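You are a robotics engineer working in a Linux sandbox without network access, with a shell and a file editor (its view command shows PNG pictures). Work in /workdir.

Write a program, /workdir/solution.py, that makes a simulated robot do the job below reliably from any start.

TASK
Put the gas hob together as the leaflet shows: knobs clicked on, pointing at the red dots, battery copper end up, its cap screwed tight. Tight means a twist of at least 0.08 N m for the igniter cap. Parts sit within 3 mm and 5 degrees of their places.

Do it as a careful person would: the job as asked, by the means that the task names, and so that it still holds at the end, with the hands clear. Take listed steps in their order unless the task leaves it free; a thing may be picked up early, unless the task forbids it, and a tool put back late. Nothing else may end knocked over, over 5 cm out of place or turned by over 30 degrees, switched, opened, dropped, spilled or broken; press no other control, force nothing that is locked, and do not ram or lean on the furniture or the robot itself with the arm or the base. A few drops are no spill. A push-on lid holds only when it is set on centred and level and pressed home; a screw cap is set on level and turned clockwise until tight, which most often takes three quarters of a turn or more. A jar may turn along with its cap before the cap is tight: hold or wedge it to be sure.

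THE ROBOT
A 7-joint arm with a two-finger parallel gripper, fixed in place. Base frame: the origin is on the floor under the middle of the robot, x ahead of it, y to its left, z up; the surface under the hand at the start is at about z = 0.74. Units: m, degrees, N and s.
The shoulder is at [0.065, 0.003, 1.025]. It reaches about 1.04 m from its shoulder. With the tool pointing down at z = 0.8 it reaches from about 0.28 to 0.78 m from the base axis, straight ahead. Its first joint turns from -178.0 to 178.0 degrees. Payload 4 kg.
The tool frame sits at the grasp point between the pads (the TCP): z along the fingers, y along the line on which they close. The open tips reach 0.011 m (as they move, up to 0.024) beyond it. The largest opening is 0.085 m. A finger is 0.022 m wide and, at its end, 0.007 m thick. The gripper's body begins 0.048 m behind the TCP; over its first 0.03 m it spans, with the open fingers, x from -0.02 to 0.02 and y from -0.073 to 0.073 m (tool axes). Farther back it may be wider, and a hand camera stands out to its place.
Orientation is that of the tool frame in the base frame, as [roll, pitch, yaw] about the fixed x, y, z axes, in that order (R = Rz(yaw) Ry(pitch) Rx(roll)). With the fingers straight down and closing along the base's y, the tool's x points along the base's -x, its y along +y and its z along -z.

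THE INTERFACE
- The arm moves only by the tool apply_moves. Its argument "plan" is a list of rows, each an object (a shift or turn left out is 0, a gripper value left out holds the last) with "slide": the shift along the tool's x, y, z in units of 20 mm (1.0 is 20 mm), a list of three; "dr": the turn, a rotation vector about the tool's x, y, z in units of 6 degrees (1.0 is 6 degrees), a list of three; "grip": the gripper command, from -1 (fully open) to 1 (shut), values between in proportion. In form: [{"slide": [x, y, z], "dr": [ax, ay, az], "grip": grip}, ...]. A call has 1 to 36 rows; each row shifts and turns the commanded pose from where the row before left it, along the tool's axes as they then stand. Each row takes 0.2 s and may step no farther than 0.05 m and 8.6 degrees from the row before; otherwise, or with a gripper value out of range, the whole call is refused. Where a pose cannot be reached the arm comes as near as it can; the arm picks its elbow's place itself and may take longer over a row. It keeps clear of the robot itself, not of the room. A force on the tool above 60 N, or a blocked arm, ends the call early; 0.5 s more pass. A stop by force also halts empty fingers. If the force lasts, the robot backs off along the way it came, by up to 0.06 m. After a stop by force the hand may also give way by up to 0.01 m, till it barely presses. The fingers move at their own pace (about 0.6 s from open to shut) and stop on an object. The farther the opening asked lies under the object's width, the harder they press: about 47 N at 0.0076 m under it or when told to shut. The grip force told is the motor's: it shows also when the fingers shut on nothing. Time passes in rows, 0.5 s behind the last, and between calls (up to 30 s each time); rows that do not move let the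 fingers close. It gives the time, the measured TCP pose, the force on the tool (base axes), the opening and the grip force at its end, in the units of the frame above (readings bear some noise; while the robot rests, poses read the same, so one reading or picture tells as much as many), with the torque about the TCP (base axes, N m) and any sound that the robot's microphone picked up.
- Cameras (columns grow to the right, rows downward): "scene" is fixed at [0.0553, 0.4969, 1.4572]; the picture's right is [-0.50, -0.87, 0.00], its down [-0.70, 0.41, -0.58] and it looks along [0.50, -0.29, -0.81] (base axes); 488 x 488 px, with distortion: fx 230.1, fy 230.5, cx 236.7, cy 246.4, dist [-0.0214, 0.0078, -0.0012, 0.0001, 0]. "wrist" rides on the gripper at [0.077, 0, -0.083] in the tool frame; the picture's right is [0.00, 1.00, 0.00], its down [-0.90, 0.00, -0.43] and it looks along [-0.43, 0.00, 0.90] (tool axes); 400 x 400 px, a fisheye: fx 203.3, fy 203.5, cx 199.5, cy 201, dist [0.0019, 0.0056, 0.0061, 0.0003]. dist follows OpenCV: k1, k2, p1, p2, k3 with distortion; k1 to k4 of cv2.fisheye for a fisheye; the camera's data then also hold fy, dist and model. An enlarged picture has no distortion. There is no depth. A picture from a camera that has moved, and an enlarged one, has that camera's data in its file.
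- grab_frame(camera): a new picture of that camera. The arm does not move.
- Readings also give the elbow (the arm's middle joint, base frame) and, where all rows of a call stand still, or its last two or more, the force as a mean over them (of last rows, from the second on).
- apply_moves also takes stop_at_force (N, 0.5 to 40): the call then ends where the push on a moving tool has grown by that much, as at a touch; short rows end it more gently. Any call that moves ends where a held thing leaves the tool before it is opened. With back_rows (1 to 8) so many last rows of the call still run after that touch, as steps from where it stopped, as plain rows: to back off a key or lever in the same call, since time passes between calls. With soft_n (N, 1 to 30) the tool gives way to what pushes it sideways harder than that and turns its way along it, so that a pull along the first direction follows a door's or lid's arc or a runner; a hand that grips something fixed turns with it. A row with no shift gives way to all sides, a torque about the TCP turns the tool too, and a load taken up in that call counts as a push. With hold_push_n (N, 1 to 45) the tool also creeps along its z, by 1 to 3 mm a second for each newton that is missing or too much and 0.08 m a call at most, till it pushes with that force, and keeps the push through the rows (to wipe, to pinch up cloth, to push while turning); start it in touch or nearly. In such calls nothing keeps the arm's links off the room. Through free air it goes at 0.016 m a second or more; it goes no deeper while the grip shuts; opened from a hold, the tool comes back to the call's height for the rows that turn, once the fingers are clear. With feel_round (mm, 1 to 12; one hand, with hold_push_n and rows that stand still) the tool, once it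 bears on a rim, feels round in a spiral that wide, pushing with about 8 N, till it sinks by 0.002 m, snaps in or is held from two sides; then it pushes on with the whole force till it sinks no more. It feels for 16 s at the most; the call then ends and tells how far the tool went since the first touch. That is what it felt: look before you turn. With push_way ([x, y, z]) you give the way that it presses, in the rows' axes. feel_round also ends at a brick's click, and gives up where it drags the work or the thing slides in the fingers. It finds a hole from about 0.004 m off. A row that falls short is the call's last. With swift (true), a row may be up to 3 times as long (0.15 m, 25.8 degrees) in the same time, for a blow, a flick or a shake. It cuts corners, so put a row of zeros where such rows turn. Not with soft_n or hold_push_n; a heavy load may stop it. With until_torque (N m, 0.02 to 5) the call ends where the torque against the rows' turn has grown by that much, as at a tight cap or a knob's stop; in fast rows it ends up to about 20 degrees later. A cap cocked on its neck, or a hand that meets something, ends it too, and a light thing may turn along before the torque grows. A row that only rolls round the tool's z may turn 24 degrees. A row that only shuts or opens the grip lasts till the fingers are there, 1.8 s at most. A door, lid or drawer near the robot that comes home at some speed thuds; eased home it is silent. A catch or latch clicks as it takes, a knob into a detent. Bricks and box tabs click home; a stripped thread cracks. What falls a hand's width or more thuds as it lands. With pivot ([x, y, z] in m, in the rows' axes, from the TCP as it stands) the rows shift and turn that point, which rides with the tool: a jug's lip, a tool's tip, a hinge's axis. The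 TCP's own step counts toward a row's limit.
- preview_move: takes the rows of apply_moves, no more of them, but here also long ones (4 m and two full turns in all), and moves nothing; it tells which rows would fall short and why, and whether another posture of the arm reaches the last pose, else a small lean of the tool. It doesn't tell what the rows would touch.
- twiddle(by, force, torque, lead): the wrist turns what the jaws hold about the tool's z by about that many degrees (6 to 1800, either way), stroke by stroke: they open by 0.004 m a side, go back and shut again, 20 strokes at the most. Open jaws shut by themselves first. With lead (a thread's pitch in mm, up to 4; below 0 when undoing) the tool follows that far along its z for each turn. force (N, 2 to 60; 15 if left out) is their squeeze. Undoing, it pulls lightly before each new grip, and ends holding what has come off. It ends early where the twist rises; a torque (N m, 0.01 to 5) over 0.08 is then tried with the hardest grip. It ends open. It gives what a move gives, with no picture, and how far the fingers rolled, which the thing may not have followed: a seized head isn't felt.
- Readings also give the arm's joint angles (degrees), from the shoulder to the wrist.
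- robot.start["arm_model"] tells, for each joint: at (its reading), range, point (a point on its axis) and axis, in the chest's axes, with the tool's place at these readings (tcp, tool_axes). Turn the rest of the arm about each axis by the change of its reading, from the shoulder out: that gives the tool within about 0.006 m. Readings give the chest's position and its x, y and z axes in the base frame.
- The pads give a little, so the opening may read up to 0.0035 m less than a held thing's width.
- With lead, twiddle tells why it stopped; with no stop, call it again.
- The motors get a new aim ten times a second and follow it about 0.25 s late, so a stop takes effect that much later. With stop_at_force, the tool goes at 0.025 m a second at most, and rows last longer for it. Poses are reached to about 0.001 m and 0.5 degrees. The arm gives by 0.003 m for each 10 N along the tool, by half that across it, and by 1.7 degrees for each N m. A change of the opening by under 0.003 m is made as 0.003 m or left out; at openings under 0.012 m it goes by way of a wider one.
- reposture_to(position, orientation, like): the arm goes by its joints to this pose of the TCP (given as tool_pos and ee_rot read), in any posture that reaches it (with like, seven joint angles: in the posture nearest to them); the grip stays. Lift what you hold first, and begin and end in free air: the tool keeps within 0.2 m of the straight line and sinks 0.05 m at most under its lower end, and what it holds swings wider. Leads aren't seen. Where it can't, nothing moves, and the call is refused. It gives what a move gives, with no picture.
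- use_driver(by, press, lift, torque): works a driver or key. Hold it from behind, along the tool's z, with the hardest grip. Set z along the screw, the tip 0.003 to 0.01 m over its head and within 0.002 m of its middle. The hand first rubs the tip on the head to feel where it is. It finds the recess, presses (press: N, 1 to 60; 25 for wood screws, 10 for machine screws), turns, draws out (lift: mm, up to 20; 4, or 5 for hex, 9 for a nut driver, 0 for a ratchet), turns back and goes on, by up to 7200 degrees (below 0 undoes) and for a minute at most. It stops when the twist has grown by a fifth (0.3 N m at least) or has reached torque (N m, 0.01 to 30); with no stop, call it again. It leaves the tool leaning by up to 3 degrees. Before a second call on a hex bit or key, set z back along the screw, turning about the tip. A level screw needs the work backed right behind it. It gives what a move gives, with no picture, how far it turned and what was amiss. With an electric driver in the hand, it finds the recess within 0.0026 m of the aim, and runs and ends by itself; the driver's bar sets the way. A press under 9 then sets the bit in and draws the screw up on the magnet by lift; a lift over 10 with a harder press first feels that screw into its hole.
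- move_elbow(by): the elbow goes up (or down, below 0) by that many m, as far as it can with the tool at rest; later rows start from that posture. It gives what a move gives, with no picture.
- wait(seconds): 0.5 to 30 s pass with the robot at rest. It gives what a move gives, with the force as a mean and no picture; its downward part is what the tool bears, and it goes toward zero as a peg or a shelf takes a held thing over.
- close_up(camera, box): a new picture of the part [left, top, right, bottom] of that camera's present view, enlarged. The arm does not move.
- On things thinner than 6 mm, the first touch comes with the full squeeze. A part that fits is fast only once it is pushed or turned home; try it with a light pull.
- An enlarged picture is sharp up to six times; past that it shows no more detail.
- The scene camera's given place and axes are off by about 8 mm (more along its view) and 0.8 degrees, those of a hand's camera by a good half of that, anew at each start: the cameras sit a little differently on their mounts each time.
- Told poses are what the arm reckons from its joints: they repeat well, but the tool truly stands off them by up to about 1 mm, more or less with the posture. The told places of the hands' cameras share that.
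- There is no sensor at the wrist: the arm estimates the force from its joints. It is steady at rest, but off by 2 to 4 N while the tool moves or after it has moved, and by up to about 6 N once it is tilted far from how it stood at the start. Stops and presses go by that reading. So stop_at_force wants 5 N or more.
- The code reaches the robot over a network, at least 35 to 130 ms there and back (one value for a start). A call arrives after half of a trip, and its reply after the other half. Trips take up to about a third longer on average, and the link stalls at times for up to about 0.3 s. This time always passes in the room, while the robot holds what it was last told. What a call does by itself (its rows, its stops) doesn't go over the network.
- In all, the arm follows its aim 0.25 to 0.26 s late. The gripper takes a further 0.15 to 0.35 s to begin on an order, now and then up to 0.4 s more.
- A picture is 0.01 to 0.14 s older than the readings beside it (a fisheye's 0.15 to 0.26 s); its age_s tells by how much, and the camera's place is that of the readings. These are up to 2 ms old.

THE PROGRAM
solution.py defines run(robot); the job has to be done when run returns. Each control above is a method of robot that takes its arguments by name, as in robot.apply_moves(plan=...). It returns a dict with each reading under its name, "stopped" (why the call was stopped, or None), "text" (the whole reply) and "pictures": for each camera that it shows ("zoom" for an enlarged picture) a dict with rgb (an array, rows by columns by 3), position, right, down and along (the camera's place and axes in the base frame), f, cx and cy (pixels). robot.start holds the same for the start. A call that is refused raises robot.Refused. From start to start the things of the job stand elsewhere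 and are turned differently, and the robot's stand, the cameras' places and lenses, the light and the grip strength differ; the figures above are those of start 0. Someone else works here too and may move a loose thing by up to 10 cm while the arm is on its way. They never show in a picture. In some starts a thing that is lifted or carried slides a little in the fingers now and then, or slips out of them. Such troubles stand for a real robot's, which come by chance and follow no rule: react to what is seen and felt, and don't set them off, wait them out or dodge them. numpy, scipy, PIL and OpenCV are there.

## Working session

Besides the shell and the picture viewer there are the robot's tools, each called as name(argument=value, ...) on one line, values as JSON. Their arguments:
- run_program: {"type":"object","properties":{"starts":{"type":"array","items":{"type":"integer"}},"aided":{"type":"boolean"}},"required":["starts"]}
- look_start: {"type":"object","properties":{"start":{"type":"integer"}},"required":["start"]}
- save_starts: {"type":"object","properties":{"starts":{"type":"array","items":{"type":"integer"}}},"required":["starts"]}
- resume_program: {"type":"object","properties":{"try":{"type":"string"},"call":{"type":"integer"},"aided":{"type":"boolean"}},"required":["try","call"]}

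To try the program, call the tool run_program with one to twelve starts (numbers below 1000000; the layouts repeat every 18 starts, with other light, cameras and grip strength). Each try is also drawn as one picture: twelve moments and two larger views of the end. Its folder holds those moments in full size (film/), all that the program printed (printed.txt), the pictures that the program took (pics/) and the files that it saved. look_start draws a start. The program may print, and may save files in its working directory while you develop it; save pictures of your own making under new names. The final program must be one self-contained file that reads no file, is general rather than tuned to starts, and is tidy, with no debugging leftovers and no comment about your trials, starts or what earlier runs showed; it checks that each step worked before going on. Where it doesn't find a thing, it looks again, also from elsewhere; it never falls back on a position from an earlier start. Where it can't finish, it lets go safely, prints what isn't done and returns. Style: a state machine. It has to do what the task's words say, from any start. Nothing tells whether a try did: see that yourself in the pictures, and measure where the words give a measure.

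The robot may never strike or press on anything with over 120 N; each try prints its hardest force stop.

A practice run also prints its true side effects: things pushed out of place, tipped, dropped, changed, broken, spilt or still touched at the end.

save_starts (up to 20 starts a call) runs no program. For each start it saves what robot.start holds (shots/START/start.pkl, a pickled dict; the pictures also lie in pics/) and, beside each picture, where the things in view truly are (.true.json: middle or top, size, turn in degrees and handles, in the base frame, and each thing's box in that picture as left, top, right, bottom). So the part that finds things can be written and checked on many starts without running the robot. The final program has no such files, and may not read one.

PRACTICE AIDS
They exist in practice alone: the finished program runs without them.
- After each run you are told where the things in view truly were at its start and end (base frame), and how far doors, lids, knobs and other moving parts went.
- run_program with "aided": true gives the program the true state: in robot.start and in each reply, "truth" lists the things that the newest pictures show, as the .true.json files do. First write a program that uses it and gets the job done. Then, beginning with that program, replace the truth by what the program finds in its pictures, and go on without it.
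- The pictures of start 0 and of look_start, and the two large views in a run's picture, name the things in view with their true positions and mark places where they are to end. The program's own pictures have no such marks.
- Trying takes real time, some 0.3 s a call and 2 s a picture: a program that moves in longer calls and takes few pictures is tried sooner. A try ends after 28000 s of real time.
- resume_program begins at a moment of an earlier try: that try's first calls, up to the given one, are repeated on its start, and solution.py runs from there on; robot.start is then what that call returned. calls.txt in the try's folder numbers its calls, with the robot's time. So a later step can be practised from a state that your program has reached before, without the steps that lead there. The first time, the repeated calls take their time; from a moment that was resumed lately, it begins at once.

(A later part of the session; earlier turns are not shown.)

```bash
cd /workdir; cat src/e_parts.py
```

```text
# ---------------------------------------------------------------- the parts

@dataclass(frozen=True)
class Paint:
    """The colour of a ring (millimetres) on top of a part, in terms that the light leaves alone.

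    Warmth is red against blue, redness is red against green.
    """
    radius: float
    z: float
    warmth: tuple = (-1, 1)
    redness: tuple = (-1, 1)

    def share(self, view, where):
        """How much of the ring has its colour."""
        red, green, blue = view.colours_at(transform(where, (self.radius * RING + (0, 0, self.z)) * MM)).T
        return min(np.mean((low < value) & (value < high)) for value, (low, high) in (
            ((red - blue) / (red + blue + 20), self.warmth), ((red - green) / (red + green + 20), self.redness)))


@dataclass(frozen=True)
class Pinch:
    """A way to take a part, in its own frame (millimetres). The fingers close across the yaw.

    A leaning pad stands on one corner; where it meets the part, its end has risen by "rise".
    """
    width: float
    tip_z: float
    rise: float
    spare: float = 16      # how much wider than the part the fingers open
    yaw: float = 0
    back: float = 0        # how far behind the part's middle they close
    leans: tuple = (0, 10, -10, 20, -20, 30, -30, 35, 40, 45, 50)
    cost: float = 0        # how much less it is liked than the part's best pinch
    drop: float = 0        # how far over its place the part is when the fingertips meet the seat

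    def grasp(self, lean):
        """The tool's pose in the part's frame."""
        axes, side = attitude(0, lean), -1 if lean < 0 else 1
        behind = side * min(11, self.rise / np.tan(np.radians(max(abs(lean), 1))))
        corner = np.array([-self.back - behind, 0, self.tip_z]) * MM
        tcp = corner - axes @ (-side * 11 * MM, 0, tip_reach(self.width * MM))
        return upright(0, 0, 0, self.yaw) @ pose(tcp, axes)


@dataclass(frozen=True)
class Waist:
    """Where a fallen part is taken: across its axis, at a height of its own frame (millimetres)."""
    z: float
    width: float
    settles: float = 0     # the greatest tilt from which the part settles upright by itself


@dataclass(frozen=True, eq=False)
class Kind:
    name: str
    body: Body
    face: float            # the height of the face by which it is found (millimetres)
    period: int            # the turn after which it is the same again; 0 if it is round
    least_support: float
    paint: Paint
    pinches: tuple
    waist: Waist = None
    heavy: bool = False
    righting: float = 0    # for a fallen part, the turn about y that sets it up

    def turns(self, frame):
        """The poses that are as good as this one."""
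        return [frame @ upright(0, 0, 0, yaw) for yaw in range(0, 360, self.period or 15)]


GREY = (-0.2, 0.2)
CROWNS = {size: Kind(f"{size} crown", crown_body(r), 19, 0, 0.68, Paint(r - 3, 19, (0.15, 1)),
                     (Pinch(2 * r, 4.5, 2.4, drop=3.5), Pinch(2 * r, 10.5, 2.4, cost=5)),
                     Waist(13.5, 2 * r, 68))
          for size, r in CROWN_RADIUS.items()}
CAPS = {size: Kind(f"{size} cap", cap_body(r + 1), 13.3, 0, 0.58, Paint(r - 4, 14, GREY),
                   (Pinch(2 * r + 2, 3.5, 2, drop=2.8), Pinch(2 * r + 2, 7.5, 2, cost=5)),
                   Waist(10, 2 * r + 2, 68))
        for size, r in CROWN_RADIUS.items()}
BATTERY = Kind("battery", battery_body(), 49.3, 0, 0.72, Paint(5, 46, (0.35, 1), (0.15, 0.4)),
               (Pinch(14, 27, 2, spare=20, drop=10), Pinch(14, 39, 2, spare=20, cost=5)), Waist(25, 14))
IGNITER_CAP = Kind("igniter cap", igniter_cap_body(), 31.2, 0, 0.65, Paint(4, 33, redness=(0.35, 1)),
                   (Pinch(30, 9, 6), Pinch(30, 19, 3, cost=4)), Waist(16, 30))
KNOB = Kind("knob", knob_body(), 6.6, 360, 0.55, Paint(5, 23, GREY),
            tuple(Pinch(width, tip_z, rise, yaw=yaw, cost=cost + more)
                  for width, yaw, cost in ((12, 0, 0), (12, 180, 0), (31.4, 90, 8), (31.4, 270, 8))
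                  for tip_z, rise, more in ((9, 4, 0), (14, 2, 5))),
            Waist(3.5, 34, 45))
GRATE = Kind("grate", grate_body(), 42, 180, 0.62, Paint(0.5, 42, GREY),
             (*(Pinch(30, 22, 3, spare=20, yaw=yaw, leans=(0,)) for yaw in (45, 135)),
              *(Pinch(6, 22, 4, spare=24, yaw=yaw, back=20, leans=(10, 20, 30, 40)) for yaw in (0, 90))),
             heavy=True)
TRIVET = Kind("trivet", trivet_body(), 12, 60, 0.6, Paint(22, 12, GREY),
              (Pinch(56, 2, 2, spare=7, drop=5), Pinch(56, 4.5, 3, spare=7, cost=3, drop=2.5)))


@dataclass(eq=False)
class Part:
    kind: Kind
    pose: np.ndarray
    quality: float = 1.0

    @property
    def body(self):
        return self.kind.body

    def overlaps(self, other):
        return apart(self.pose, other.pose) < 0.8 * sum(min(part.body.span, 0.1) for part in (self, other))


class Fastening(Enum):
    """How a part is made fast. The value is the most that the hand may lean for it."""
    NONE, CLICK, SCREW = 40, 20, 0


@dataclass(frozen=True)
class Step:
    """One part's place in the hob's frame. Heights count from there (millimetres)."""
    kind: Kind
    x: float
    y: float
    z: float
    entry: float           # the height at which the part first meets its seat
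    yaw: float = 0
    fastening: Fastening = Fastening.NONE
    rest: float = 0        # the height at which it rests until it is fastened

    def seat(self, hob):
        return hob @ upright(self.x * MM, self.y * MM, self.z * MM, self.yaw)


STEPS = (*(Step(CROWNS[size], x, y, 2, entry=8) for size, x, y in BURNERS),
         *(Step(CAPS[size], x, y, 14.7, entry=6) for size, x, y in BURNERS),
         Step(BATTERY, *TUBE, -25, entry=37),
         Step(IGNITER_CAP, *TUBE, 1, entry=10.6, fastening=Fastening.SCREW, rest=5.1),
         *(Step(KNOB, x, y, 2.0, entry=10, yaw=-90, fastening=Fastening.CLICK, rest=1.1) for x, y in SPINDLES),
         *(Step(GRATE, x, y, 0, entry=5) for x, y in GRATE_MIDDLES),
         Step(TRIVET, *BURNERS[-1][1:], 34.3, entry=7, yaw=30))


def along_the_pointer(view, knob):
    """The knob's pose turned to where its white pointer shows, or None if none does."""
    shifts = np.array([(x, y, 0) for x, y in product(range(-2, 3), repeat=2)]) * MM
    turned = [knob @ upright(0, 0, 0, yaw) for yaw in range(0, 360, 6)]
    stripes = np.array([[(x, y, 23) for x in (5, 7, 9, 11, 13)] for y in (-3.8, 0, 3.8)]) * MM
    points = shifts[:, None, None, None] + [transform(frame, stripes) for frame in turned]
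    left, pointer, right = np.moveaxis(view.colours_at(points)[..., 2], 2, 0)
    contrast = ((pointer - np.maximum(left, right)) / (pointer + 20)).mean(axis=-1)
    shift, turn = np.unravel_index(contrast.argmax(), contrast.shape)
    return pose(shifts[shift]) @ turned[turn] if contrast.max() > 0.45 else None


def recognise(view, kind, window, half_width, others):
    """The upright parts of a kind that show round the window's pose, on its level."""
    guesses = candidates(view, kind.body, kind.face * MM, kind.period % 360, window, half_width, 0.25)
    guesses = [guess for guess in guesses if kind.paint.share(view, guess) > 0.7][:12]
    if kind is KNOB:
        guesses = [along_the_pointer(view, guess) for guess in guesses]
    fits = [align([view], Part(kind, guess), freedom(3, yaw=4), others)
            for guess in guesses if guess is not None]
    return [Part(kind, fit.pose, fit.support * min(fit.shown / 0.9, 1)) for fit in fits
            if fit.shown > 0.6 and fit.support > kind.least_support]


def recognise_in_any_pose(views, kind, spot, others):
    """The part of a kind that lies in whatever way round the spot, on its level or over it; or None."""
    def merit(fit):
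        return fit.support + 0.15 * max(kind.paint.share(view, fit.pose) for view in views)

    body = kind.body
    shifts = np.array(list(product(range(-24, 25, 3), range(-24, 25, 3), range(0, 29, 4)))) * MM
    rotations = [about("z", yaw) @ about("y", tilt) @ about("z", roll - yaw) for tilt in range(0, 181, 15)
                 for yaw in range(0, 360, round(15 / max(np.sin(np.radians(tilt)), 0.01)))
                 for roll in range(0, kind.period // 2 or 1, 30)]
    guesses = [best_shift(views, Placed(body, pose(spot) @ body.resting(rotation, (0, 0, body.height / 2))), shifts)
               for rotation in rotations]
    fits = [align(views, Placed(body, guess), freedom(3, 3, 8, 8), others, 4 * MM)
            for _, guess in sorted(guesses, key=lambda guess: -guess[0])[:40]]
    fits = [fit for fit in fits if fit.shown > 0.5 and fit.support > 0.55
            and abs(distance_to(others, transform(fit.pose, body.edges)).min()) < 6 * MM]
    if not fits:
        return None
    frame = settled(body, max(fits, key=merit).pose)
    if tilt_of(frame) > 15:
        return fallen(kind, frame)
    frame = along_the_pointer(views[0], frame) if kind is KNOB else frame
    return None if frame is None else Part(kind, frame)


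def settled(body, frame):
    """A measured pose made level, and put on the table or the plate, where it nearly is so."""
    axis = frame[:3, 2]
    if abs(wrap(tilt_of(frame), 180)) < 5:
        frame = nudged(frame, np.r_[0, 0, 0, np.cross(axis, (0, 0, np.sign(axis[2])))])
    foot = transform(frame, body.edges)[:, 2].min()
    return raised(frame, sum(z - foot for z in (TABLE_Z, PLATE_Z) if abs(z - foot) < 3 * MM))


def fallen(kind, frame):
    """A part that lies in this pose, as a kind of its own whose top has tipped over toward -x.

    What can't be turned up at once is first laid on its side.
    """
    waist, tipped = kind.waist, tilt_of(frame)
    upside_down = tipped > 175
    across = frame[:2, 1] if upside_down else -frame[:2, 2]
    middle = transform(frame, (0, 0, waist.z * MM))
    foot = transform(frame, kind.body.edges)[:, 2].min()
    base = upright(*middle[:2], foot, np.degrees(np.arctan2(across[1], across[0])))
    tip_z = max((middle[2] - foot) / MM - 7, 1.5)
    pinches = (Pinch(waist.width, tip_z, 0, leans=range(-30, 67, 4)), Pinch(waist.width, tip_z, 0, yaw=180))
    if abs(tipped - 90) < 8 and kind.body.height > waist.width * MM:
        pinches += tuple(Pinch(kind.body.height / MM, tip_z, 2, yaw=yaw, back=back, cost=4 + back)
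                         for yaw, back in product((90, 270), (0, 7)))
    righting = max(tipped - waist.settles, min(tipped, 50))
    return Part(replace(kind, body=kind.body.laid(inverse(base) @ frame), pinches=pinches, least_support=0.55,
                        period=kind.period // 2 if upside_down else 360,
                        righting=righting if righting < 115 else 70), base)
```

```bash
cd /workdir; cat src/f_plan.py src/g_scene.py
```

```text
# ---------------------------------------------------------------- planning

ROBOT = Placed(Body([disc(75, 740, 1500, 60, 0), block(-200, 165, -200, 200, 0, 900)], spacing=20.0), np.eye(4))
LEAFLET = Body([block(205, 400, -255, 255, -70, 210)], spacing=20.0)
TABLE = Body([block(-270, 530, -700, 700, -100, -70)], spacing=100.0)


@dataclass
class Move:
    """How a part gets from its start pose to its end pose."""
    cost: float
    pinch: Pinch
    grasp: np.ndarray      # the tool's pose in the part's frame
    start: np.ndarray
    end: np.ndarray
    way: list              # the tool's poses while it carries the part


def clearance(mover, things):
    """The least distance between a thing and the others."""
    points = transform(mover.pose, mover.body.edges)
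    least = distance_to(things, points).min()
    theirs = np.concatenate([transform(thing.pose, thing.body.edges) for thing in things])
    theirs = theirs[((theirs > points.min(axis=0)) & (theirs < points.max(axis=0))).all(axis=1)]
    return distance_to([mover], theirs).min(initial=least)


def hand_clearance(tool, opening_mm, things):
    """The room that the hand has at this pose and on its way down to it."""
    hand = hand_body(round(opening_mm))
    return min(clearance(Placed(hand, raised(tool, height)), things) for height in (0, 0.02))


def best_pose(frames, grasp, openings, things, height):
    """Of a part's equally good poses, the one that is easiest for the hand, as (cost, pose)."""
    def twist(frame):
        return (joints_for(frame @ grasp)[6] / 80) ** 2

    best = (np.inf, None)
    frames = [frame for frame in frames
              if within_reach(frame @ grasp) and within_reach(at_height(frame, height) @ grasp)]
    for frame in sorted(frames, key=twist):
        if twist(frame) >= best[0]:
            break
        room = min(10, *(hand_clearance(frame @ grasp, opening, things) / MM for opening in openings))
        cost = twist(frame) + 12 / (max(room, 0) + 2) - 1
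        if room > 0.8 and cost < best[0]:
            best = (cost, frame)
    return best


def free_way(body, grasp, start, end, keep_out, height):
    """The tool's poses for carrying a body in a swing, or else in two straight legs; or None.

    The body's lowest point stays at the height, however it turns.
    """
    def lifted(tool):
        return raised(tool, height - transform(tool @ inverse(grasp), body.edges)[:, 2].min())

    corner = pose((end[0, 3], *start[1:3, 3]), start[:3, :3])
    start, corner, end = (lifted(frame @ grasp) for frame in (start, corner, end))
    for way in (round_the_shoulder(start, end), straight(start, corner) + straight(corner, end)):
        way = [start, *map(lifted, way)]
        if all(within_reach(tool) and clearance(Placed(hand_body(60), tool), keep_out) > 0
               and clearance(Placed(body, tool @ inverse(grasp)), keep_out) > 5 * MM for tool in way):
            return way
    return None


def plan_move(part, ends, things, keep_out, height, leans=(-50, 50), rest=None):
    """The easiest move of a part to one of the end poses, carried at the height; or None.

    The hand takes it with a lean in that range. In a seat, it stays "rest" over its end pose.
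    """
    best, least = None, np.inf
    ways = [(pinch.cost + abs(lean) / 5, pinch, lean)
            for pinch in part.kind.pinches for lean in pinch.leans if leans[0] <= lean <= leans[1]]
    for cost, pinch, lean in sorted(ways, key=lambda way: way[0]):
        if cost >= least:
            break
        grasp, opening = pinch.grasp(lean), pinch.width + pinch.spare
        taking, start = best_pose(part.kind.turns(part.pose), grasp, [opening], [part, *things, *keep_out], height)
        if cost + taking >= least:
            continue
        short = 0 if rest is None else max(rest, pinch.drop) + 1
        setting, end = best_pose(ends, raised(grasp, short * MM), [pinch.width, opening],
                                 [*things, *keep_out], height)
        cost += taking + setting
        way = cost < least and free_way(part.body, grasp, start, end, keep_out, height)
        if way:
            best, least = Move(cost, pinch, grasp, start, end, way), cost
    return best


# ---------------------------------------------------------------- what is known of the room

class Scene:
    """The hob, the parts fitted to it so far, and the loose parts as they were last seen."""

    def __init__(self, hob):
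        self.hob = hob
        self.fitted, self.loose = [], []
        self.astray = set()    # the kinds of which a part may have fallen
        self.table = Placed(TABLE, hob)
        self.keep_out = [ROBOT, Placed(LEAFLET, hob)]

    @property
    def steps_left(self):
        return STEPS[len(self.fitted):]

    def things(self, but=None):
        return [Placed(HOB, self.hob), *self.fitted, *(part for part in self.loose if part is not but)]

    def on_table(self, x, y):
        """The point of the table at these millimetres of the hob's frame."""
        return transform(self.hob, (x * MM, y * MM, TABLE_Z - PLATE_Z))

    def carrying_height(self):
        """The height of a carried part's foot: just over all that stands on the hob."""
        tops = [part.pose[2, 3] + part.body.height for part in self.fitted + self.loose]
        return max([PLATE_Z + HOB.height, *tops]) + 15 * MM

    def notice(self, view, middle, half_width):
        """Brings the loose parts up to date with what the view shows round the middle."""
        def gone(part):
            fit = align([view], part, freedom(2, yaw=3), self.things(but=part))
            return fit.shown > 0.75 and fit.support < part.kind.least_support - 0.1

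        hob = Placed(HOB, self.hob)
        parts = [part for part in self.loose if not gone(part)]
        for kind in dict.fromkeys(step.kind for step in self.steps_left):
            for ground, z in [(self.table, TABLE_Z)] + [(hob, PLATE_Z)] * (kind in self.astray):
                found = recognise(view, kind, upright(*middle[:2], z), half_width, [hob])
                parts += [part for part in found if distance_to([ground], part.pose[None, :3, 3]) < MM]
        if self.astray:
            certain = [hob, *self.fitted, *(part for part in parts if part.quality > 0.85)]
            unknown = patches(view, upright(*middle[:2], TABLE_Z), half_width, self.table, certain)
            for patch, kind in product(unknown, self.astray):
                parts += recognise_fallen(view, kind, *patch, [hob])
        self.loose = []
        solid = [part for part in self.fitted if part.kind is not GRATE]
        for part in sorted(parts, key=lambda part: -part.quality):
            if not any(part.overlaps(other) for other in self.loose + solid):
                self.loose.append(part)

    def plan(self, part, ends, moved=None, **options):
        things = [self.table, *self.things(but=moved or part)]
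        return plan_move(part, ends, things, self.keep_out, self.carrying_height(), **options)

    def plan_fitting(self, part, step):
        most = step.fastening.value
        return self.plan(part, part.kind.turns(step.seat(self.hob)), leans=(-most, most), rest=step.rest)

    def free_spots(self, part):
        """Points of the table with room for the part; first those near it that the arm reaches best."""
        def awkwardness(point):
            return abs(np.linalg.norm(point[:2] - SHOULDER[:2]) - 0.55)

        grid = product(range(-210, 100, 30), (-1, 1), range(330, 640, 30))
        spots = np.array([self.on_table(x, side * y) for x, side, y in grid])
        room = np.min([thing.body.distance(transform(inverse(thing.pose), spots + (0, 0, 0.02)))
                       for thing in self.things(but=part)], axis=0)
        here = part.pose[:3, 3]
        spots = [spot for spot in spots[room > part.body.span + 0.04]
                 if awkwardness(spot) < max(0.1, awkwardness(here) - 0.05)]
        return sorted(spots, key=lambda spot: awkwardness(spot) + 0.1 * np.linalg.norm(spot - here))

    def plan_righting(self, part, spots=None, moved=None):
        """A move that turns a fallen part up and sets it down on one of the spots, or near by."""
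        spots = spots or sorted(self.free_spots(part), key=lambda spot: apart(pose(spot), part.pose))[:12]
        turn = part.kind.righting
        turned = part.body.resting(about("y", turn), (0, 0, part.body.height / 2))
        ends = [upright(*spot, yaw) @ turned for spot in spots for yaw in range(0, 360, 15)]
        return self.plan(part, ends, moved, leans=(turn - 54, 66))

    def plan_setting_down(self, part):
        """A move to a spot where the part is easier to take; for a fallen one, to turn up."""
        kind = part.kind
        for spot in self.free_spots(part)[:40]:
            ends = [upright(*spot, yaw) for yaw in range(0, kind.period or 1, 15)]
            if kind.righting:
                ends = [end for end in ends if self.plan_righting(Part(kind, end), [spot], part)]
            elif np.linalg.norm(spot - part.pose[:3, 3]) < 0.03:
                continue
            move = self.plan(part, [turned for end in ends for turned in kind.turns(end)])
            if move:
                return move
        return None
```

```bash
cd /workdir; cat -n src/h_job.py
```

```text
     1	
     2	
     3	# ---------------------------------------------------------------- the job
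     4	
     5	class State(Enum):
     6	    """Each state but the last is carried out by the Assembly's method of the same name."""
     7	    FIND_HOB, CALIBRATE, SURVEY, CHOOSE, PLAN, APPROACH, GRIP, CARRY = (auto() for _ in range(8))
     8	    AIM, SEAT, CLICK, SCREW, LET_GO, CHECK, RECOVER, FINISH, DONE = (auto() for _ in range(9))
     9	
    10	
    11	# How often a state may come up for one step before the job is given up.
    12	PATIENCE = {State.FIND_HOB: 3, State.SURVEY: 4, State.CHOOSE: 24, State.GRIP: 14, State.RECOVER: 10}
    13	SURVEY_TILES = [(x, side * y) for side in (1, -1)
    14	                for x, y in ((-240, 120), (-150, 370), (-150, 600), (130, 600), (170, 390))]
    15	
    16	
    17	def viewpoint(point, z=1.08, aside=0.0):
    18	    """A tool pose from which the camera looks down on the point; "aside" turns the view round it."""
    19	    radius, bearing = np.linalg.norm(point[:2] - SHOULDER[:2]), bearing_of(point)
    20	    x, y, _ = SHOULDER + about("z", bearing) @ [np.clip(radius - 0.03, 0.33, 0.6), 0, 0]
    21	    return pose((x, y, z), attitude(bearing + aside, np.interp(radius, [0.3, 0.8], [0, 22])))
    22	
    23	
    24	class Assembly:
    25	    def __init__(self, robot):
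    26	        self.robot = robot
    27	        self.arm = Arm(robot)
    28	        self.eye = Eye(robot, self.arm)
    29	        self.scene = None
    30	        self.visits = Counter()
    31	        self.part = self.move = self.goal = None
    32	        self.fitting = self.holding = self.fast = False
    33	
    34	    @property
    35	    def step(self):
    36	        return self.scene.steps_left[0]
    37	
    38	    def run(self):
    39	        state = State.FIND_HOB
    40	        while state is not State.DONE:
    41	            self.visits[state] += 1
    42	            if self.visits[state] > PATIENCE.get(state, np.inf):
    43	                state = State.FINISH
    44	            try:
    45	                state = getattr(self, state.name.lower())()
    46	            except self.robot.Refused:
    47	                state = State.DONE if state is State.FINISH else State.RECOVER
    48	
    49	    # ------------------------------------------------------------ looking round
    50	
    51	    def look_down_on(self, point, radius, aside=0.0):
    52	        tool = viewpoint(point, aside=aside)
    53	        if not self.arm.travel(tool) or abs(self.arm.joints[2]) > 20:
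    54	            self.arm.reposture(tool)
    55	        return self.eye.look((point, radius))
    56	
    57	    def look_for_parts(self, point, radius, aside=0.0):
    58	        view = self.look_down_on(point, radius, aside)
    59	        self.scene.notice(view, point, 1.4 * radius)
    60	
    61	    def find_hob(self):
    62	        for y in (0, 0.25, -0.25):
    63	            middle = np.array([0.5, y, PLATE_Z])
    64	            self.arm.reposture(viewpoint(middle))
    65	            view = self.eye.look((middle, 0.3))
    66	            for guess in candidates(view, HOB, 0.3 * MM, 360, pose(middle), 0.3, 0.3)[:6]:
    67	                fit = align([view], Placed(HOB, guess), freedom(5, 8, 1, 2), reach=6 * MM)
    68	                if fit.support > 0.6 and fit.shown > 0.6:
    69	                    self.scene = Scene(upright(*fit.pose[:2, 3], PLATE_Z, yaw_of(fit.pose)))
    70	                    return State.CALIBRATE
    71	        return State.FIND_HOB
    72	
    73	    def calibrate(self):
    74	        """Measures the hob's place and the camera's mount together, from four sides."""
    75	        hob, views = self.scene.hob, []
    76	        for y, heading, z in ((0, 0, 0.99), (0.12, -80, 0.92), (0.045, 0, 0.9), (-0.15, 80, 0.92)):
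    77	            point = transform(hob, (0, y, 0))
    78	            self.arm.travel(pose((*point[:2], z), attitude(bearing_of(point) + heading, 10)))
    79	            views.append(self.eye.look((point, 0.2 if z > 0.95 else 0.15)))
    80	        fit = align(views, Placed(HOB, hob), freedom(5, yaw=1), reach=10 * MM, mount_spread=freedom(6, 10, 1, 1))
    81	        if fit.support < 0.65:
    82	            return State.FIND_HOB
    83	        self.scene = Scene(fit.pose)
    84	        self.eye.mount = self.eye.mount @ fit.mount_change
    85	        return State.SURVEY
    86	
    87	    def survey(self):
    88	        """Looks over the whole table, each time from somewhere else."""
    89	        turn = self.visits[State.SURVEY] - 1
    90	        shift, aside = 60 * np.sin(2 * turn), 50 * np.sin(4 * turn)
    91	        if turn:
    92	            self.scene.astray.add(self.step.kind)
    93	        for x, y in SURVEY_TILES + [(0, y) for y in (-130, 130) if turn]:
    94	            self.look_for_parts(self.scene.on_table(x + shift, y + shift), 0.2, aside)
    95	        return State.CHOOSE
    96	
    97	    # ------------------------------------------------------------ taking a part
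    98	
    99	    def choose(self):
   100	        """Takes a fresh look at the part for the next step and at its neighbours."""
   101	        if not self.scene.steps_left:
   102	            return State.FINISH
   103	        seat = self.step.seat(self.scene.hob)
   104	
   105	        def nearest_to(place):
   106	            parts = [part for part in self.scene.loose if part.kind.name == self.step.kind.name]
   107	            return min(parts, key=lambda part: apart(part.pose, place) - 0.3 * part.quality, default=None)
   108	
   109	        known = nearest_to(seat)
   110	        if known is None:
   111	            return State.SURVEY
   112	        self.look_for_parts(known.pose[:3, 3], 0.13 + 0.6 * known.body.span)
   113	        self.part = nearest_to(known.pose)
   114	        return State.PLAN if self.part and apart(self.part.pose, known.pose) < 0.05 else State.CHOOSE
   115	
   116	    def plan(self):
   117	        """Plans to fit the part; failing that, to turn it up or to set it down somewhere better."""
   118	        scene, part = self.scene, self.part
   119	        if part.kind.righting:
   120	            self.move = scene.plan_righting(part)
   121	        else:
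   122	            self.move = scene.plan_fitting(part, self.step)
   123	        self.fitting = bool(self.move and not part.kind.righting)
   124	        self.move = self.move or scene.plan_setting_down(part)
   125	        if self.move:
   126	            return State.APPROACH
   127	        scene.loose.remove(part)
   128	        return State.CHOOSE
   129	
   130	    def approach(self):
   131	        """Brings the open hand over the part and measures the part's place from there."""
   132	        move, kind = self.move, self.part.kind
   133	        self.arm.asked_opening = (move.pinch.width + move.pinch.spare) * MM
   134	        if not self.arm.travel(raised(move.start @ move.grasp, 0.062 - move.pinch.tip_z * MM / 2),
   135	                               move.way[0][2, 3]):
   136	            return State.RECOVER
   137	        view = self.eye.look((move.start[:3, 3] + (0, 0, kind.body.height / 2), min(kind.body.span, 0.1) + 0.025))
   138	        fit = align([view], Part(kind, move.start), freedom(3, yaw=4), self.scene.things(but=self.part))
   139	        if fit.support < kind.least_support:
   140	            self.scene.loose.remove(self.part)
   141	            return State.RECOVER
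   142	        self.part.pose = move.start = fit.pose
   143	        return State.GRIP
   144	
   145	    def grip(self):
   146	        tool = self.move.start @ self.move.grasp
   147	        self.arm.lower(tool)
   148	        if not self.arm.is_at(tool, 3 * MM):
   149	            return State.RECOVER
   150	        self.arm.set_opening(0)
   151	        if self.part.screwed:
   152	            self.arm.twiddle(by=-1440, lead=-2, torque=0.5)
   153	            self.arm.set_opening(0)
   154	        if not self.still_holds():
   155	            return State.RECOVER
   156	        self.scene.loose.remove(self.part)
   157	        self.move.grasp = inverse(self.move.start) @ self.arm.pose
   158	        self.holding, self.arm.heard = True, ""
   159	        self.visits[State.AIM] = self.visits[State.SEAT] = 0
   160	        return State.CARRY
   161	
   162	    def still_holds(self):
   163	        return "left the tool" not in self.arm.stopped and abs(self.arm.opening / MM - self.move.pinch.width) < 4
   164	
   165	    def carry(self):
   166	        step = 0.004 if self.part.kind.heavy else 0.02    # far out, the shoulder has little to spare
   167	        arrived = self.arm.follow(self.move.way[:1], step, rest=0) and self.arm.follow(self.move.way[1:])
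   168	        return State.AIM if arrived and self.still_holds() else State.RECOVER
   169	
   170	    # ------------------------------------------------------------ fitting it
   171	
   172	    def measure_held(self, view):
   173	        """The fit of the held part, which may have slid down or swung between the pads."""
   174	        kind, tool, best = self.part.kind, self.arm.pose, None
   175	        held = tool @ inverse(self.move.grasp)
   176	        closing = np.array([tool[0, 1], tool[1, 1], 0])
   177	        axes = about("z", np.degrees(np.arctan2(-closing[0], closing[1])))
   178	        pivot = transform(tool, (0, 0, tip_reach(self.arm.opening) - 4 * MM))
   179	        spread = np.r_[np.array([2, 1, 3]) * MM, np.radians([1.5, 3, 2 * bool(kind.period)])]
   180	        for swing, slide in product((0, 6, -6, 14, -14, 24, -24), (0, 4, 8)):
   181	            guess = pose(pivot) @ nudged(pose(), np.r_[0, 0, -slide * MM, np.radians(swing) * closing]) @ pose(-pivot)
   182	            fit = align([view], Part(kind, guess @ held), spread, axes=axes)
   183	            best = fit if best is None or fit.support > best.support + 0.02 else best
   184	            if best.support > 0.8 and slide == 8:
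   185	                break
   186	        return best
   187	
   188	    def hob_as_seen(self, view, others):
   189	        """The hob's pose by this one picture, which shares the picture's small errors."""
   190	        return align([view], Placed(HOB, self.scene.hob), freedom(1.2, 0.7, yaw=0.2), others, 2.5 * MM).pose
   191	
   192	    def aim(self):
   193	        """Measures the part in the fingers and its seat in one picture, and lines the two up."""
   194	        move, body = self.move, self.part.body
   195	        held = self.arm.pose @ inverse(move.grasp)
   196	        view = self.eye.look((transform(held, (0, 0, body.height / 2)), min(body.span, 0.1) + 0.02),
   197	                             (at_height(move.end, max(move.end[2, 3], PLATE_Z))[:3, 3], min(body.span, 0.1) + 0.035))
   198	        fit = self.measure_held(view)
   199	        if fit.support < self.part.kind.least_support - 0.1 or self.visits[State.AIM] > 8:
   200	            return State.RECOVER
   201	        move.grasp = inverse(fit.pose) @ self.arm.pose
   202	        self.goal = move.end
   203	        if self.fitting:
   204	            hob = self.hob_as_seen(view, [Placed(body, fit.pose), *self.scene.fitted])
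   205	            self.goal = hob @ inverse(self.scene.hob) @ move.end
   206	        over = at_height(self.goal, fit.pose[2, 3]) @ move.grasp
   207	        if self.arm.is_at(over, 3 * MM):
   208	            return State.SEAT
   209	        return State.AIM if self.arm.follow([over], step=0.015) else State.RECOVER
   210	
   211	    def height_left(self):
   212	        """How far the held part still is over its place (millimetres)."""
   213	        return ((self.arm.pose @ inverse(self.move.grasp))[2, 3] - self.goal[2, 3]) / MM
   214	
   215	    def on_the_rim(self):
   216	        return self.height_left() > (self.step.entry + max(self.step.rest, self.move.pinch.drop)) / 2
   217	
   218	    def seat(self):
   219	        """Lowers the part until it rests, and feels for the seat if it stops on the rim."""
   220	        self.arm.lower(raised(self.goal, -4 * MM) @ self.move.grasp)
   221	        if not self.still_holds():
   222	            return State.RECOVER
   223	        if not self.fitting:
   224	            return State.LET_GO
   225	        if self.on_the_rim():
   226	            self.arm.press(10, feel_round=3)
   227	        if self.on_the_rim():
   228	            self.arm.rise(self.move.way[-1][2, 3] - self.arm.aim[2, 3])
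   229	            return State.AIM if self.still_holds() and self.visits[State.SEAT] < 3 else State.RECOVER
   230	        self.fast = self.step.fastening is Fastening.NONE
   231	        return {Fastening.CLICK: State.CLICK, Fastening.SCREW: State.SCREW}.get(self.step.fastening, State.LET_GO)
   232	
   233	    def click(self):
   234	        """Presses the knob home. Where no snap is heard, a light pull tells whether it is fast."""
   235	        for force in (25, 38, 45):
   236	            if "snap" not in self.arm.heard:
   237	                self.arm.press(force)
   238	        self.arm.press(2)
   239	        self.fast = ("snap" in self.arm.heard
   240	                     or not self.arm.follow([raised(self.arm.aim, 0.02)], MM, 0, stop_at_force=6))
   241	        return State.LET_GO if self.fast else State.AIM
   242	
   243	    def screw(self):
   244	        """Turns the cap until the twist rises, and once more to be sure of it."""
   245	        stops = 0
   246	        for _ in range(7):
   247	            self.arm.twiddle(by=360, force=20, torque=0.15, lead=2)
   248	            stops = stops + 1 if "twist" in self.arm.stopped else 0
   249	            if stops == 2:
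   250	                break
   251	        self.fast = stops == 2
   252	        return State.LET_GO
   253	
   254	    def let_go(self):
   255	        self.arm.set_opening((self.move.pinch.width + self.move.pinch.spare) * MM)
   256	        self.holding = False
   257	        self.arm.rise(0.05)
   258	        if self.fitting:
   259	            self.visits[State.CHECK] = 0
   260	            return State.CHECK
   261	        self.scene.loose.append(Part(self.step.kind, upright(*self.goal[:2, 3], TABLE_Z), quality=0))
   262	        return State.CHOOSE
   263	
   264	    def check(self):
   265	        """Looks whether the part sits in its place; in doubt, once more from another side."""
   266	        kind, place = self.part.kind, self.move.end
   267	        again = self.visits[State.CHECK] > 1
   268	        middle = at_height(place, PLATE_Z + 0.02)[:3, 3]
   269	        if again:
   270	            self.arm.travel(viewpoint(middle, z=PLATE_Z + 0.1, aside=50))
   271	        view = self.eye.look((middle, min(kind.body.span, 0.1) + 0.035))
   272	        hob = self.hob_as_seen(view, [Part(kind, place), *self.scene.fitted])
   273	        seen_place = hob @ inverse(self.scene.hob) @ place
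   274	        fit = max((align([view], Part(kind, raised(seen_place, height * MM)), freedom(1.5, 2, 2, 3),
   275	                         self.scene.things()) for height in np.arange(0, self.step.entry + 2, 4)),
   276	                  key=lambda fit: fit.support)
   277	        found = fit.support > kind.least_support - 0.05
   278	        off = np.linalg.norm(transform(fit.pose - seen_place, kind.body.edges), axis=1).max()
   279	        if found and self.fast and off < 2.8 * MM and np.linalg.norm(turn_between(seen_place, fit.pose)) < 4:
   280	            self.scene.fitted.append(Part(kind, place))
   281	            self.scene.astray &= {step.kind for step in self.scene.steps_left}
   282	            self.visits.clear()
   283	        elif not again:
   284	            return State.CHECK
   285	        elif found:
   286	            self.scene.loose.append(Part(kind, fit.pose, screwed=self.step.fastening is Fastening.SCREW))
   287	        else:
   288	            return State.RECOVER
   289	        return State.CHOOSE
   290	
   291	    # ------------------------------------------------------------ ending
   292	
   293	    def put_back(self):
   294	        """Takes whatever the fingers hold back to where it was, and draws the open hand up."""
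   295	        move = self.move
   296	        if self.holding and self.still_holds():
   297	            nearest = np.argmin([apart(tool, self.arm.pose) for tool in move.way])
   298	            self.arm.follow([at_height(self.arm.aim, move.way[nearest][2, 3]), *move.way[nearest::-1]])
   299	            self.arm.lower(raised(move.start, -4 * MM) @ move.grasp)
   300	        if move:
   301	            self.arm.set_opening((move.pinch.width + move.pinch.spare) * MM)
   302	        self.holding = False
   303	        self.arm.rise(max(PLATE_Z + 0.1 - self.arm.aim[2, 3], 0))
   304	
   305	    def recover(self):
   306	        """After a mishap: frees the hand and looks for the part round the spot."""
   307	        self.put_back()
   308	        if self.scene is None:
   309	            return State.FIND_HOB
   310	        self.scene.astray.add(self.step.kind)
   311	        self.look_for_parts(at_height(self.arm.pose, TABLE_Z)[:3, 3], 0.19, 40 * np.sin(2 * self.visits[State.RECOVER] - 2))
   312	        return State.CHOOSE
   313	
   314	    def finish(self):
   315	        self.put_back()
   316	        self.arm.travel(viewpoint(np.array([0.45, 0, PLATE_Z])))
   317	        left = self.scene.steps_left if self.scene else STEPS
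   318	        print("Not done: " + ", ".join(step.kind.name for step in left) if left else "The hob is put together.")
   319	        return State.DONE
   320	
   321	
   322	def run(robot):
   323	    Assembly(robot).run()
```

```bash
cd /workdir; cat tmp/sub.py; cat tmp/tumble.py; cat tmp/e1.py; cat src/dev_log.py src/dev_trace.py; cat tmp/off.py; cat tmp/fa0.py; cat tmp/summ.py; cat tmp/pics.py
```

```text
def sub(f,a,b,n=1):
    f='/workdir/src/'+f; s=open(f).read(); assert a in s,(f,a); open(f,'w').write(s.replace(a,b) if n==0 else s.replace(a,b,n))
def cut(f,a,b,new):
    f='/workdir/src/'+f; s=open(f).read(); i=s.index(a); j=s.index(b,i) if b else len(s); open(f,'w').write(s[:i]+new+s[j:])

TUMBLE = {9: (70, 0), 10: (112, 90), 11: (90, 0), 12: (80, 90), 13: (116, 0)}
_plan, _let_go = Assembly.plan, Assembly.let_go
def plan(self):
    n = len(self.scene.fitted); k = self.part.kind
    if n in TUMBLE and not k.righting:
        turn, yaw = TUMBLE[n]
        w = {KNOB: 34}.get(k, k.pinches[0].width); z = {BATTERY: 22, IGNITER_CAP: 10, KNOB: 1.5, TRIVET: 4}.get(k, 5)
        body = k.body.laid(upright(0, 0, 0, yaw)) if yaw else k.body
        old = self.part.pose
        self.part.pose = self.part.pose @ upright(0, 0, 0, -yaw)
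        self.part.kind = replace(k, body=body, righting=turn + 0.1, period=180 if k is KNOB else k.period, pinches=(Pinch(w, z, 0, spare=k.pinches[0].spare, leans=range(-30, 67, 4)),))
        self.fake = self.part.kind
        self.tries = getattr(self, 'tries', Counter()); self.tries[n] += 1
        r = _plan(self) if self.tries[n] < 4 else State.CHOOSE
        if r is State.CHOOSE: TUMBLE.pop(n); _LOG.say('NO TUMBLE'); self.part.kind = k; self.part.pose = old; self.scene.loose.append(self.part)
        return r
    return _plan(self)
def let_go(self):
    if self.part.kind is getattr(self, 'fake', None) and tilt_of(self.goal) > 30:
        TUMBLE.pop(len(self.scene.fitted)); self.scene.astray.add(self.step.kind); _LOG.say('TUMBLED')
        r = _let_go(self); self.scene.loose[-1].quality = 5; return r
    return _let_go(self)
Assembly.plan, Assembly.let_go = plan, let_go

def run(robot):
    global _LOG
    _LOG = r = Logged(robot)
    a = Assembly.__new__(Assembly); a.robot = r; a.arm = Arm(r)
    a.eye = Eye.__new__(Eye); a.eye.robot, a.eye.arm = r, a.arm
    a.eye.lens = dict(f=203.3, cx=199.5, cy=201, rgb=np.zeros((400, 1))); a.eye.mount = np.array([[-0.003380905832640552, -0.9083170229404404, -0.4182687596657995, 0.07132908052187817], [0.9999942034381742, -0.0029023060327309207, -0.0017803678675252389, -0.0016650651885725593], [0.00040319449668843577, -0.4182723544011819, 0.9083215702480537, -0.08149196498249316], [0.0, 0.0, 0.0, 1.0]]); hob = np.array([[0.9999999599001733, -0.0002831954302517465, 0.0, 0.5000213697669729], [0.0002831954302517465, 0.9999999599001733, 0.0, 0.05017139607682222], [0.0, 0.0, 1.0, 0.81], [0.0, 0.0, 0.0, 1.0]])
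    np.savez('cal.npz', hob=hob, mount=a.eye.mount)
    P = np.array([0.338, 0.473, TABLE_Z])
    for z, aside in ((1.08, 0), (1.08, 50), (1.08, -50), (0.98, 0), (0.98, 50), (0.9, 0), (0.9, -50)):
        a.arm.travel(viewpoint(P, z, aside))
        v = a.eye.look((P, 0.05)); sc = Scene(hob); out = []
        for p in patches(v, upright(*P), 0.05, sc.table, []): out += recognise_fallen(v, KNOB, *p, [Placed(HOB, hob)])
        out.sort(key=lambda p: -p.quality); o = []
        for p in out:
            if all(p.kind is not q.kind or abs(wrap(yaw_of(p.pose) - yaw_of(q.pose), p.kind.period)) > 15 for q in o): o.append(p)
        print(z, aside, [(p.kind.righting, round(yaw_of(p.pose)), round(float(p.quality), 2)) for p in o[:3]])


class Logged:
    """dev: logs every call"""
    SKIP = ('time_s','tool_pos','ee_rot','ft_force','moment','gripper_width','grasp_force','joint angles','stopped','text','elbow','chest position','chest axes','truth','pictures','mean force',"joints allow a turn about the tool's z of")
    def __init__(s, robot):
        s._r = robot; s.start = robot.start; s.Refused = robot.Refused; s.out = open('log.txt', 'w', buffering=1); s.n = 0; s.truth = robot.start.get('truth'); s.views = open('views.jsonl', 'w', buffering=1); s.last = robot.start; s.tag = ''
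    def say(s, *a):
        print('   #', *a, file=s.out)
    def __getattr__(s, name):
        def call(**k):
            s.n += 1
            try:
                r = getattr(s._r, name)(**k)
            except s._r.Refused as e:
                print(s.n, name, 'REFUSED', e, file=s.out); raise
            if 'truth' in r: s.truth = r['truth']
            a = {x: (len(v) if x == 'plan' else v) for x, v in k.items() if x not in ('camera', 'like', 'position', 'orientation')}
            if name == 'close_up':
                import json; print(json.dumps([s.n, s.tag, s.last['tool_pos'], s.last['ee_rot'], s.last['gripper_width']]), file=s.views)
            if 'tool_pos' in r:
                s.last = r
                print(s.n, name[:5], ' '.join(f'{x}={v}' for x, v in a.items()), f"t{r['time_s']}", np.round(np.array(r['tool_pos']) * 1000, 1).tolist(), r['ee_rot'], 'F', r['ft_force'], 'M', r['moment'], 'w', round(r['gripper_width'] * 1000, 1), 'g', r['grasp_force'],
                      'q', np.round(r['joint angles']).astype(int).tolist(), (r['stopped'] or '')[:60], [(x[:20], str(v)[:110]) for x, v in r.items() if x not in s.SKIP and not x.startswith('stopped in')] or '', file=s.out)
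            else:
                print(s.n, name, a, file=s.out)
            return r
        return call
np.set_printoptions(precision=4, suppress=True, linewidth=170)


_align = align
def align(views, thing, spread, others=(), *a, **k):
    f = _align(views, thing, spread, others, *a, **k)
    import sys
    caller = sys._getframe(1).f_code.co_name
    if caller in ('approach', 'hob_as_seen', 'check', 'calibrate', 'find_hob'):
        d = inverse(thing.pose) @ f.pose
        _LOG.say(caller, 'fit s%.2f v%.2f' % (f.support, f.shown), 'd', np.round((f.pose - thing.pose)[:3, 3] * 1000, 1).tolist(), 'r', np.round(turn_between(np.eye(4), d), 1).tolist())
    return f

def _wrap(name):
    inner = getattr(Assembly, name)
    def outer(self, *a, **k):
        import time
        t = time.process_time()
        if name.upper() in State.__members__: _LOG.tag = name
        r = inner(self, *a, **k)
        if name == 'measure_held':
            d = self.move.grasp @ inverse(self.arm.pose) @ r.pose
            _LOG.say('held s%.2f v%.2f' % (r.support, r.shown), 'd', np.round(d[:3, 3] * 1000, 1).tolist(), 'r', np.round(turn_between(np.eye(4), d), 1).tolist())
            return r
        x = ''
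        if name == 'plan' and self.move:
            m = self.move; x = '==== %s at %s fitting %s pinch w%s yaw%s lean %d cost %.1f' % (self.part.kind.name + ('/%d' % self.part.kind.righting if self.part.kind.righting else ''), np.round(self.part.pose[:3, 3], 3).tolist(), self.fitting, m.pinch.width, m.pinch.yaw, round(np.degrees(np.arctan2(m.grasp[2, 0], -m.grasp[2, 2]))), m.cost)
        if name in ('seat', 'click', 'screw'): x = 'height left %.1f' % self.height_left()
        if name in ('survey', 'recover'): x = [(p.kind.name, p.kind.righting, *np.round(p.pose[:3, 3], 3).tolist(), round(float(p.quality), 2)) for p in self.scene.loose]
        if name == 'calibrate': np.savez('cal.npz', hob=self.scene.hob, mount=self.eye.mount)
        _LOG.say(name, '->', r.name, '%.1fs' % (time.process_time() - t), x)
        return r
    setattr(Assembly, name, outer)
for _n in [s.name.lower() for s in State if s is not State.DONE] + ['measure_held']: _wrap(_n)

def run(robot):
    global _LOG
    _LOG = Logged(robot)
    Assembly(_LOG).run()
# offline helpers
import glob,json,re,ast,os,time,sys
exec(''.join(open(f).read() for f in sorted(glob.glob('/workdir/src/[a-z]_*.py'))))
np.set_printoptions(precision=4,suppress=True,linewidth=170)
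def T_of(p,r): return pose(p,Rotation.from_euler('xyz',r,degrees=True).as_matrix())
def nominal():
    a=np.radians(25.5); return pose([0.077,0,-0.083],np.column_stack([[0,1,0],[-np.cos(a),0,-np.sin(a)],[-np.sin(a),0,np.cos(a)]]))
def records(run):
    fs=sorted(glob.glob(run+'/pics/*zoom.json'),key=lambda f:int(os.path.basename(f).split('_')[0])); out=[]
    if os.path.exists(run+'/views.jsonl'):
        for l in open(run+'/views.jsonl'):
            n,tag,p,r,w=json.loads(l); out.append((n,tag,T_of(p,r),w))
    else:
        for l in open(run+'/log.txt'):
            m=re.search(r't[\d.]+ (\[.*?\]) (\[.*?\]).* w ([\d.]+) g',l)
            if m: T=T_of(np.array(ast.literal_eval(m[1]))/1000,ast.literal_eval(m[2])); w=float(m[3])/1000
            if 'close_up' in l: out.append((int(l.split()[0]),'',T,w))
    return [(f,*o) for f,o in zip(fs[len(fs)-len(out):],out)]
def view_of(rec,mount):
    f,n,tag,T,w=rec; d=json.load(open(f)); d['rgb']=cv2.imread(f[:-5]+'.png')[:,:,::-1]
    v=View(d,T@mount,Placed(hand_body(round(w/MM)),T)); v.name=os.path.basename(f)[:-10]; v.tag=tag; v.n=n
    return v
def draw(v,things,others=(),text='',scale=1):
    im=cv2.resize(v.rgb[:,:,::-1].astype(np.uint8),None,fx=scale,fy=scale,interpolation=cv2.INTER_CUBIC)
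    for t in things:
        ch,_=v.edges_of(t,[o for o in others if o is not t])
        if not len(ch): continue
        px,nr=v.outline(t,ch); size=v.pixel_size(t.pose[:3,3]); g=v.nearest_edges(px,nr,max(0.7*MM/size,2))
        for p,e in zip(px,g):
            cv2.circle(im,(int(round((p.real+.5)*scale-.5)),int(round((p.imag+.5)*scale-.5))),1 if size<0.3*MM or scale>1 else 0,(0,255,0) if abs(e)<max(.5*MM/size,1) else (255,0,255),-1)
    cv2.putText(im,v.name+' '+text,(3,14),0,0.5,(255,255,0),1)
    return im
def sheet(ims,cols,out='tmp/m.png',size=None):
    if size: ims=[cv2.resize(i,(size,size),interpolation=cv2.INTER_AREA) for i in ims]
    ims=list(ims)
    while len(ims)%cols: ims.append(np.zeros_like(ims[0]))
    cv2.imwrite(out,np.vstack([np.hstack(ims[i:i+cols]) for i in range(0,len(ims),cols)]))
exec(open('/workdir/tmp/det0.py').read())
def load(run,call):
    run=glob.glob('/workdir/runs/'+run.replace('_','_start'))[0]; c=np.load(run+'/cal.npz')
    return view_of([r for r in records(run) if r[1]>=call][0],c['mount']),c['hob']
def show(cases,cols=3,scale=1):
  ims=[]
  for run,call,kind in cases:
    v,hob=load(run,call); sc=Scene(hob); sc.astray.add(kind); t=time.time(); m=ground(v,TABLE_Z)
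    sc.notice(v,m,0.25); 
    print(run,call,'%.1fs'%(time.time()-t),[(p.kind.name,p.kind.righting,*np.round(p.pose[:2,3],3).tolist(),round(float(p.quality),2)) for p in sc.loose], 'upright:',[round(float(p.quality),2) for p in recognise(v,kind,upright(*m),0.25,[])])
    im=draw(v,sc.loose,scale=scale)
    for p,_ in patches(v,upright(*m),0.25,sc.table,[Placed(HOB,hob)]):
        q=v.project(p)*scale; cv2.circle(im,(int(q.real),int(q.imag)),3,(0,0,255),-1)
    ims.append(im)
  sheet(ims,cols)
if sys.argv[0].endswith('fa0.py'):
    print([ (r[1],r[2]) for r in records('/workdir/runs/017_start6') if r[2]=='recover'])
    n=[r[1] for r in records('/workdir/runs/017_start6') if r[2]=='recover'][-1]
    show([('018_12',223,KNOB),('018_12',345,KNOB),('017_6',n,CAPS['small']),('018_2',137,CAPS['small']),('018_12',71,CROWNS['medium']),('018_0',269,KNOB)],scale=1)
import sys,re,ast,glob
import numpy as np
for d in sys.argv[1:]:
    L=open(d+'/log.txt').read().split('\n'); cur=''; out=[]; call=''
    for l in L:
        if not l.startswith('   #'):
            if l: call=l.split()[0]
            if 'left the tool' in l or 'REFUSED' in l or 'out of reach' in l or 'above 60' in l or 'blocked' in l: out.append(f'{call} {cur}: '+re.sub(r' \[[^]]*\] F.* w ',' w ',l)[len(call):220])
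            m=re.search(r"'heard', '([^']*)'",l)
            if m and m[1]!='snap': out.append(f'{call} {cur}: heard {m[1]}')
            if 'feel_round' in l: out.append(f'{call} {cur}: feel')
            if 'twidd' in l: out.append('tw'+re.search(r"rolled', '([^']*)'",l)[1]+('!' if 'twist' in l else ''))
            continue
        l=l[5:]
        m=re.search(r'==== (.*) at (\[.*\]) fitting (\w+) pinch (.*) cost',l)
        if m: cur=m[1].replace('burner ','').replace('medium','med').replace('large','lg').replace('small','sm')
        m=re.match(r'(\w+) (?:fit )?s([\d.]+) v([\d.]+) d (\[.*?\]) r (\[.*\])',l)
        if m:
            dd=np.array(ast.literal_eval(m[4])); r=np.array(ast.literal_eval(m[5])); s=float(m[2])
            if m[1]=='held' and (abs(dd).max()>1.8 or abs(r).max()>2.5 or s<0.65): out.append(f'{call} {cur}: held s{s} {dd.tolist()} {r.tolist()}')
            if m[1]=='check' and (abs(dd).max()>1.5 or abs(r).max()>2 or s<0.68): out.append(f'{call} {cur}: CHECK s{s} {dd.tolist()} {r.tolist()}')
            if m[1]=='approach' and (abs(dd).max()>2 or s<0.7): out.append(f'{call} {cur}: approach s{s} {dd.tolist()}')
        m=re.match(r'(\w+) -> (\w+) \S+ ?(.*)',l)
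        if m:
            if m[2] in('RECOVER',) or (m[1],m[2]) in (('seat','AIM'),('click','AIM'),('approach','CHOOSE'),('choose','CHOOSE'),('choose','SURVEY'),('plan','CHOOSE'),('calibrate','FIND_HOB')): out.append(f'{call} {cur}: {m[1]}->{m[2]} {m[3][:30]}')
            if m[1]=='seat' and cur=='igniter cap' and m[2]=='SCREW': out.append('ign '+m[3][12:])
    txt=open(d+'/printed.txt').read().strip()[-300:]
    print('==',d,call,'calls:',txt); 
    if len(out)>26: out=out[:22]+['...']+out[-3:]
    print('   '+'\n   '.join(out).replace('\n   tw',' tw'))
# usage: pics.py cols size run:call run:call ...   (nearest zoom picture at or after that call)
exec(open('/workdir/tmp/off.py').read())
ims=[]
for a in sys.argv[3:]:
    run,call=a.split(':'); run=glob.glob('/workdir/runs/'+run.replace('_','_start'))[0]
    for c in call.split(','):
        r=[r for r in records(run) if r[1]>=int(c)][0]
        im=cv2.imread(r[0][:-5]+'.png'); im=cv2.resize(im,(int(sys.argv[2]),)*2,interpolation=cv2.INTER_CUBIC); cv2.putText(im,f'{a.split(":")[0]} {r[1]} {r[2]}',(3,14),0,0.5,(255,255,0),1); ims.append(im)
sheet(ims,int(sys.argv[1]))
```

```bash
cd /workdir; cat tmp/w1.py; cat tmp/fa6.py; ls runs | tail -40; nproc
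```

```text
exec(open('/workdir/tmp/off.py').read())
sc=Scene(upright(.45,0,PLATE_Z)); sc.fitted=[]
for kind,ls in FALLEN.items():
  for k in ls:
    o=[]; t=time.time()
    for yaw in range(0,k.period or 1,60):
        p=Part(k,upright(.33,.48,.74,yaw)); sc.loose=[p]
        m=sc.plan_righting(p,[p.pose[:3,3]])
        o.append((round(lean_of(m.grasp)),m.pinch.yaw,round(m.cost)) if m else None)
    print(k.name,k.righting,'tip %.1f h %.1f'%(k.pinches[0].tip_z,k.body.height*1000),o,'%.0fs'%(time.time()-t),flush=True)
exec(open('/workdir/tmp/fa2.py').read())
for run,c in [('026_1',r[1]) for r in records('/workdir/runs/026_start1')]+[('025_1',380),('025_1',386),('025_1',347),('024_4',275),('018_12',223),('018_12',345)]: hyp(run,c,KNOB)
015_start21
015_start23
015_start24
015_start26
015_start27
015_start30
015_start32
015_start35
016_start1
017_start0
017_start2
017_start3
017_start4
017_start5
017_start6
018_start0
018_start12
018_start2
018_start3
018_start6
018_start9
019_start6
020_start9
021_start1
021_start4
022_start1
022_start4
023_start1
023_start4
024_start1
024_start4
025_start1
025_start4
026_start1
027_start10
027_start11
027_start12
027_start13
027_start6
027_start8
2
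```

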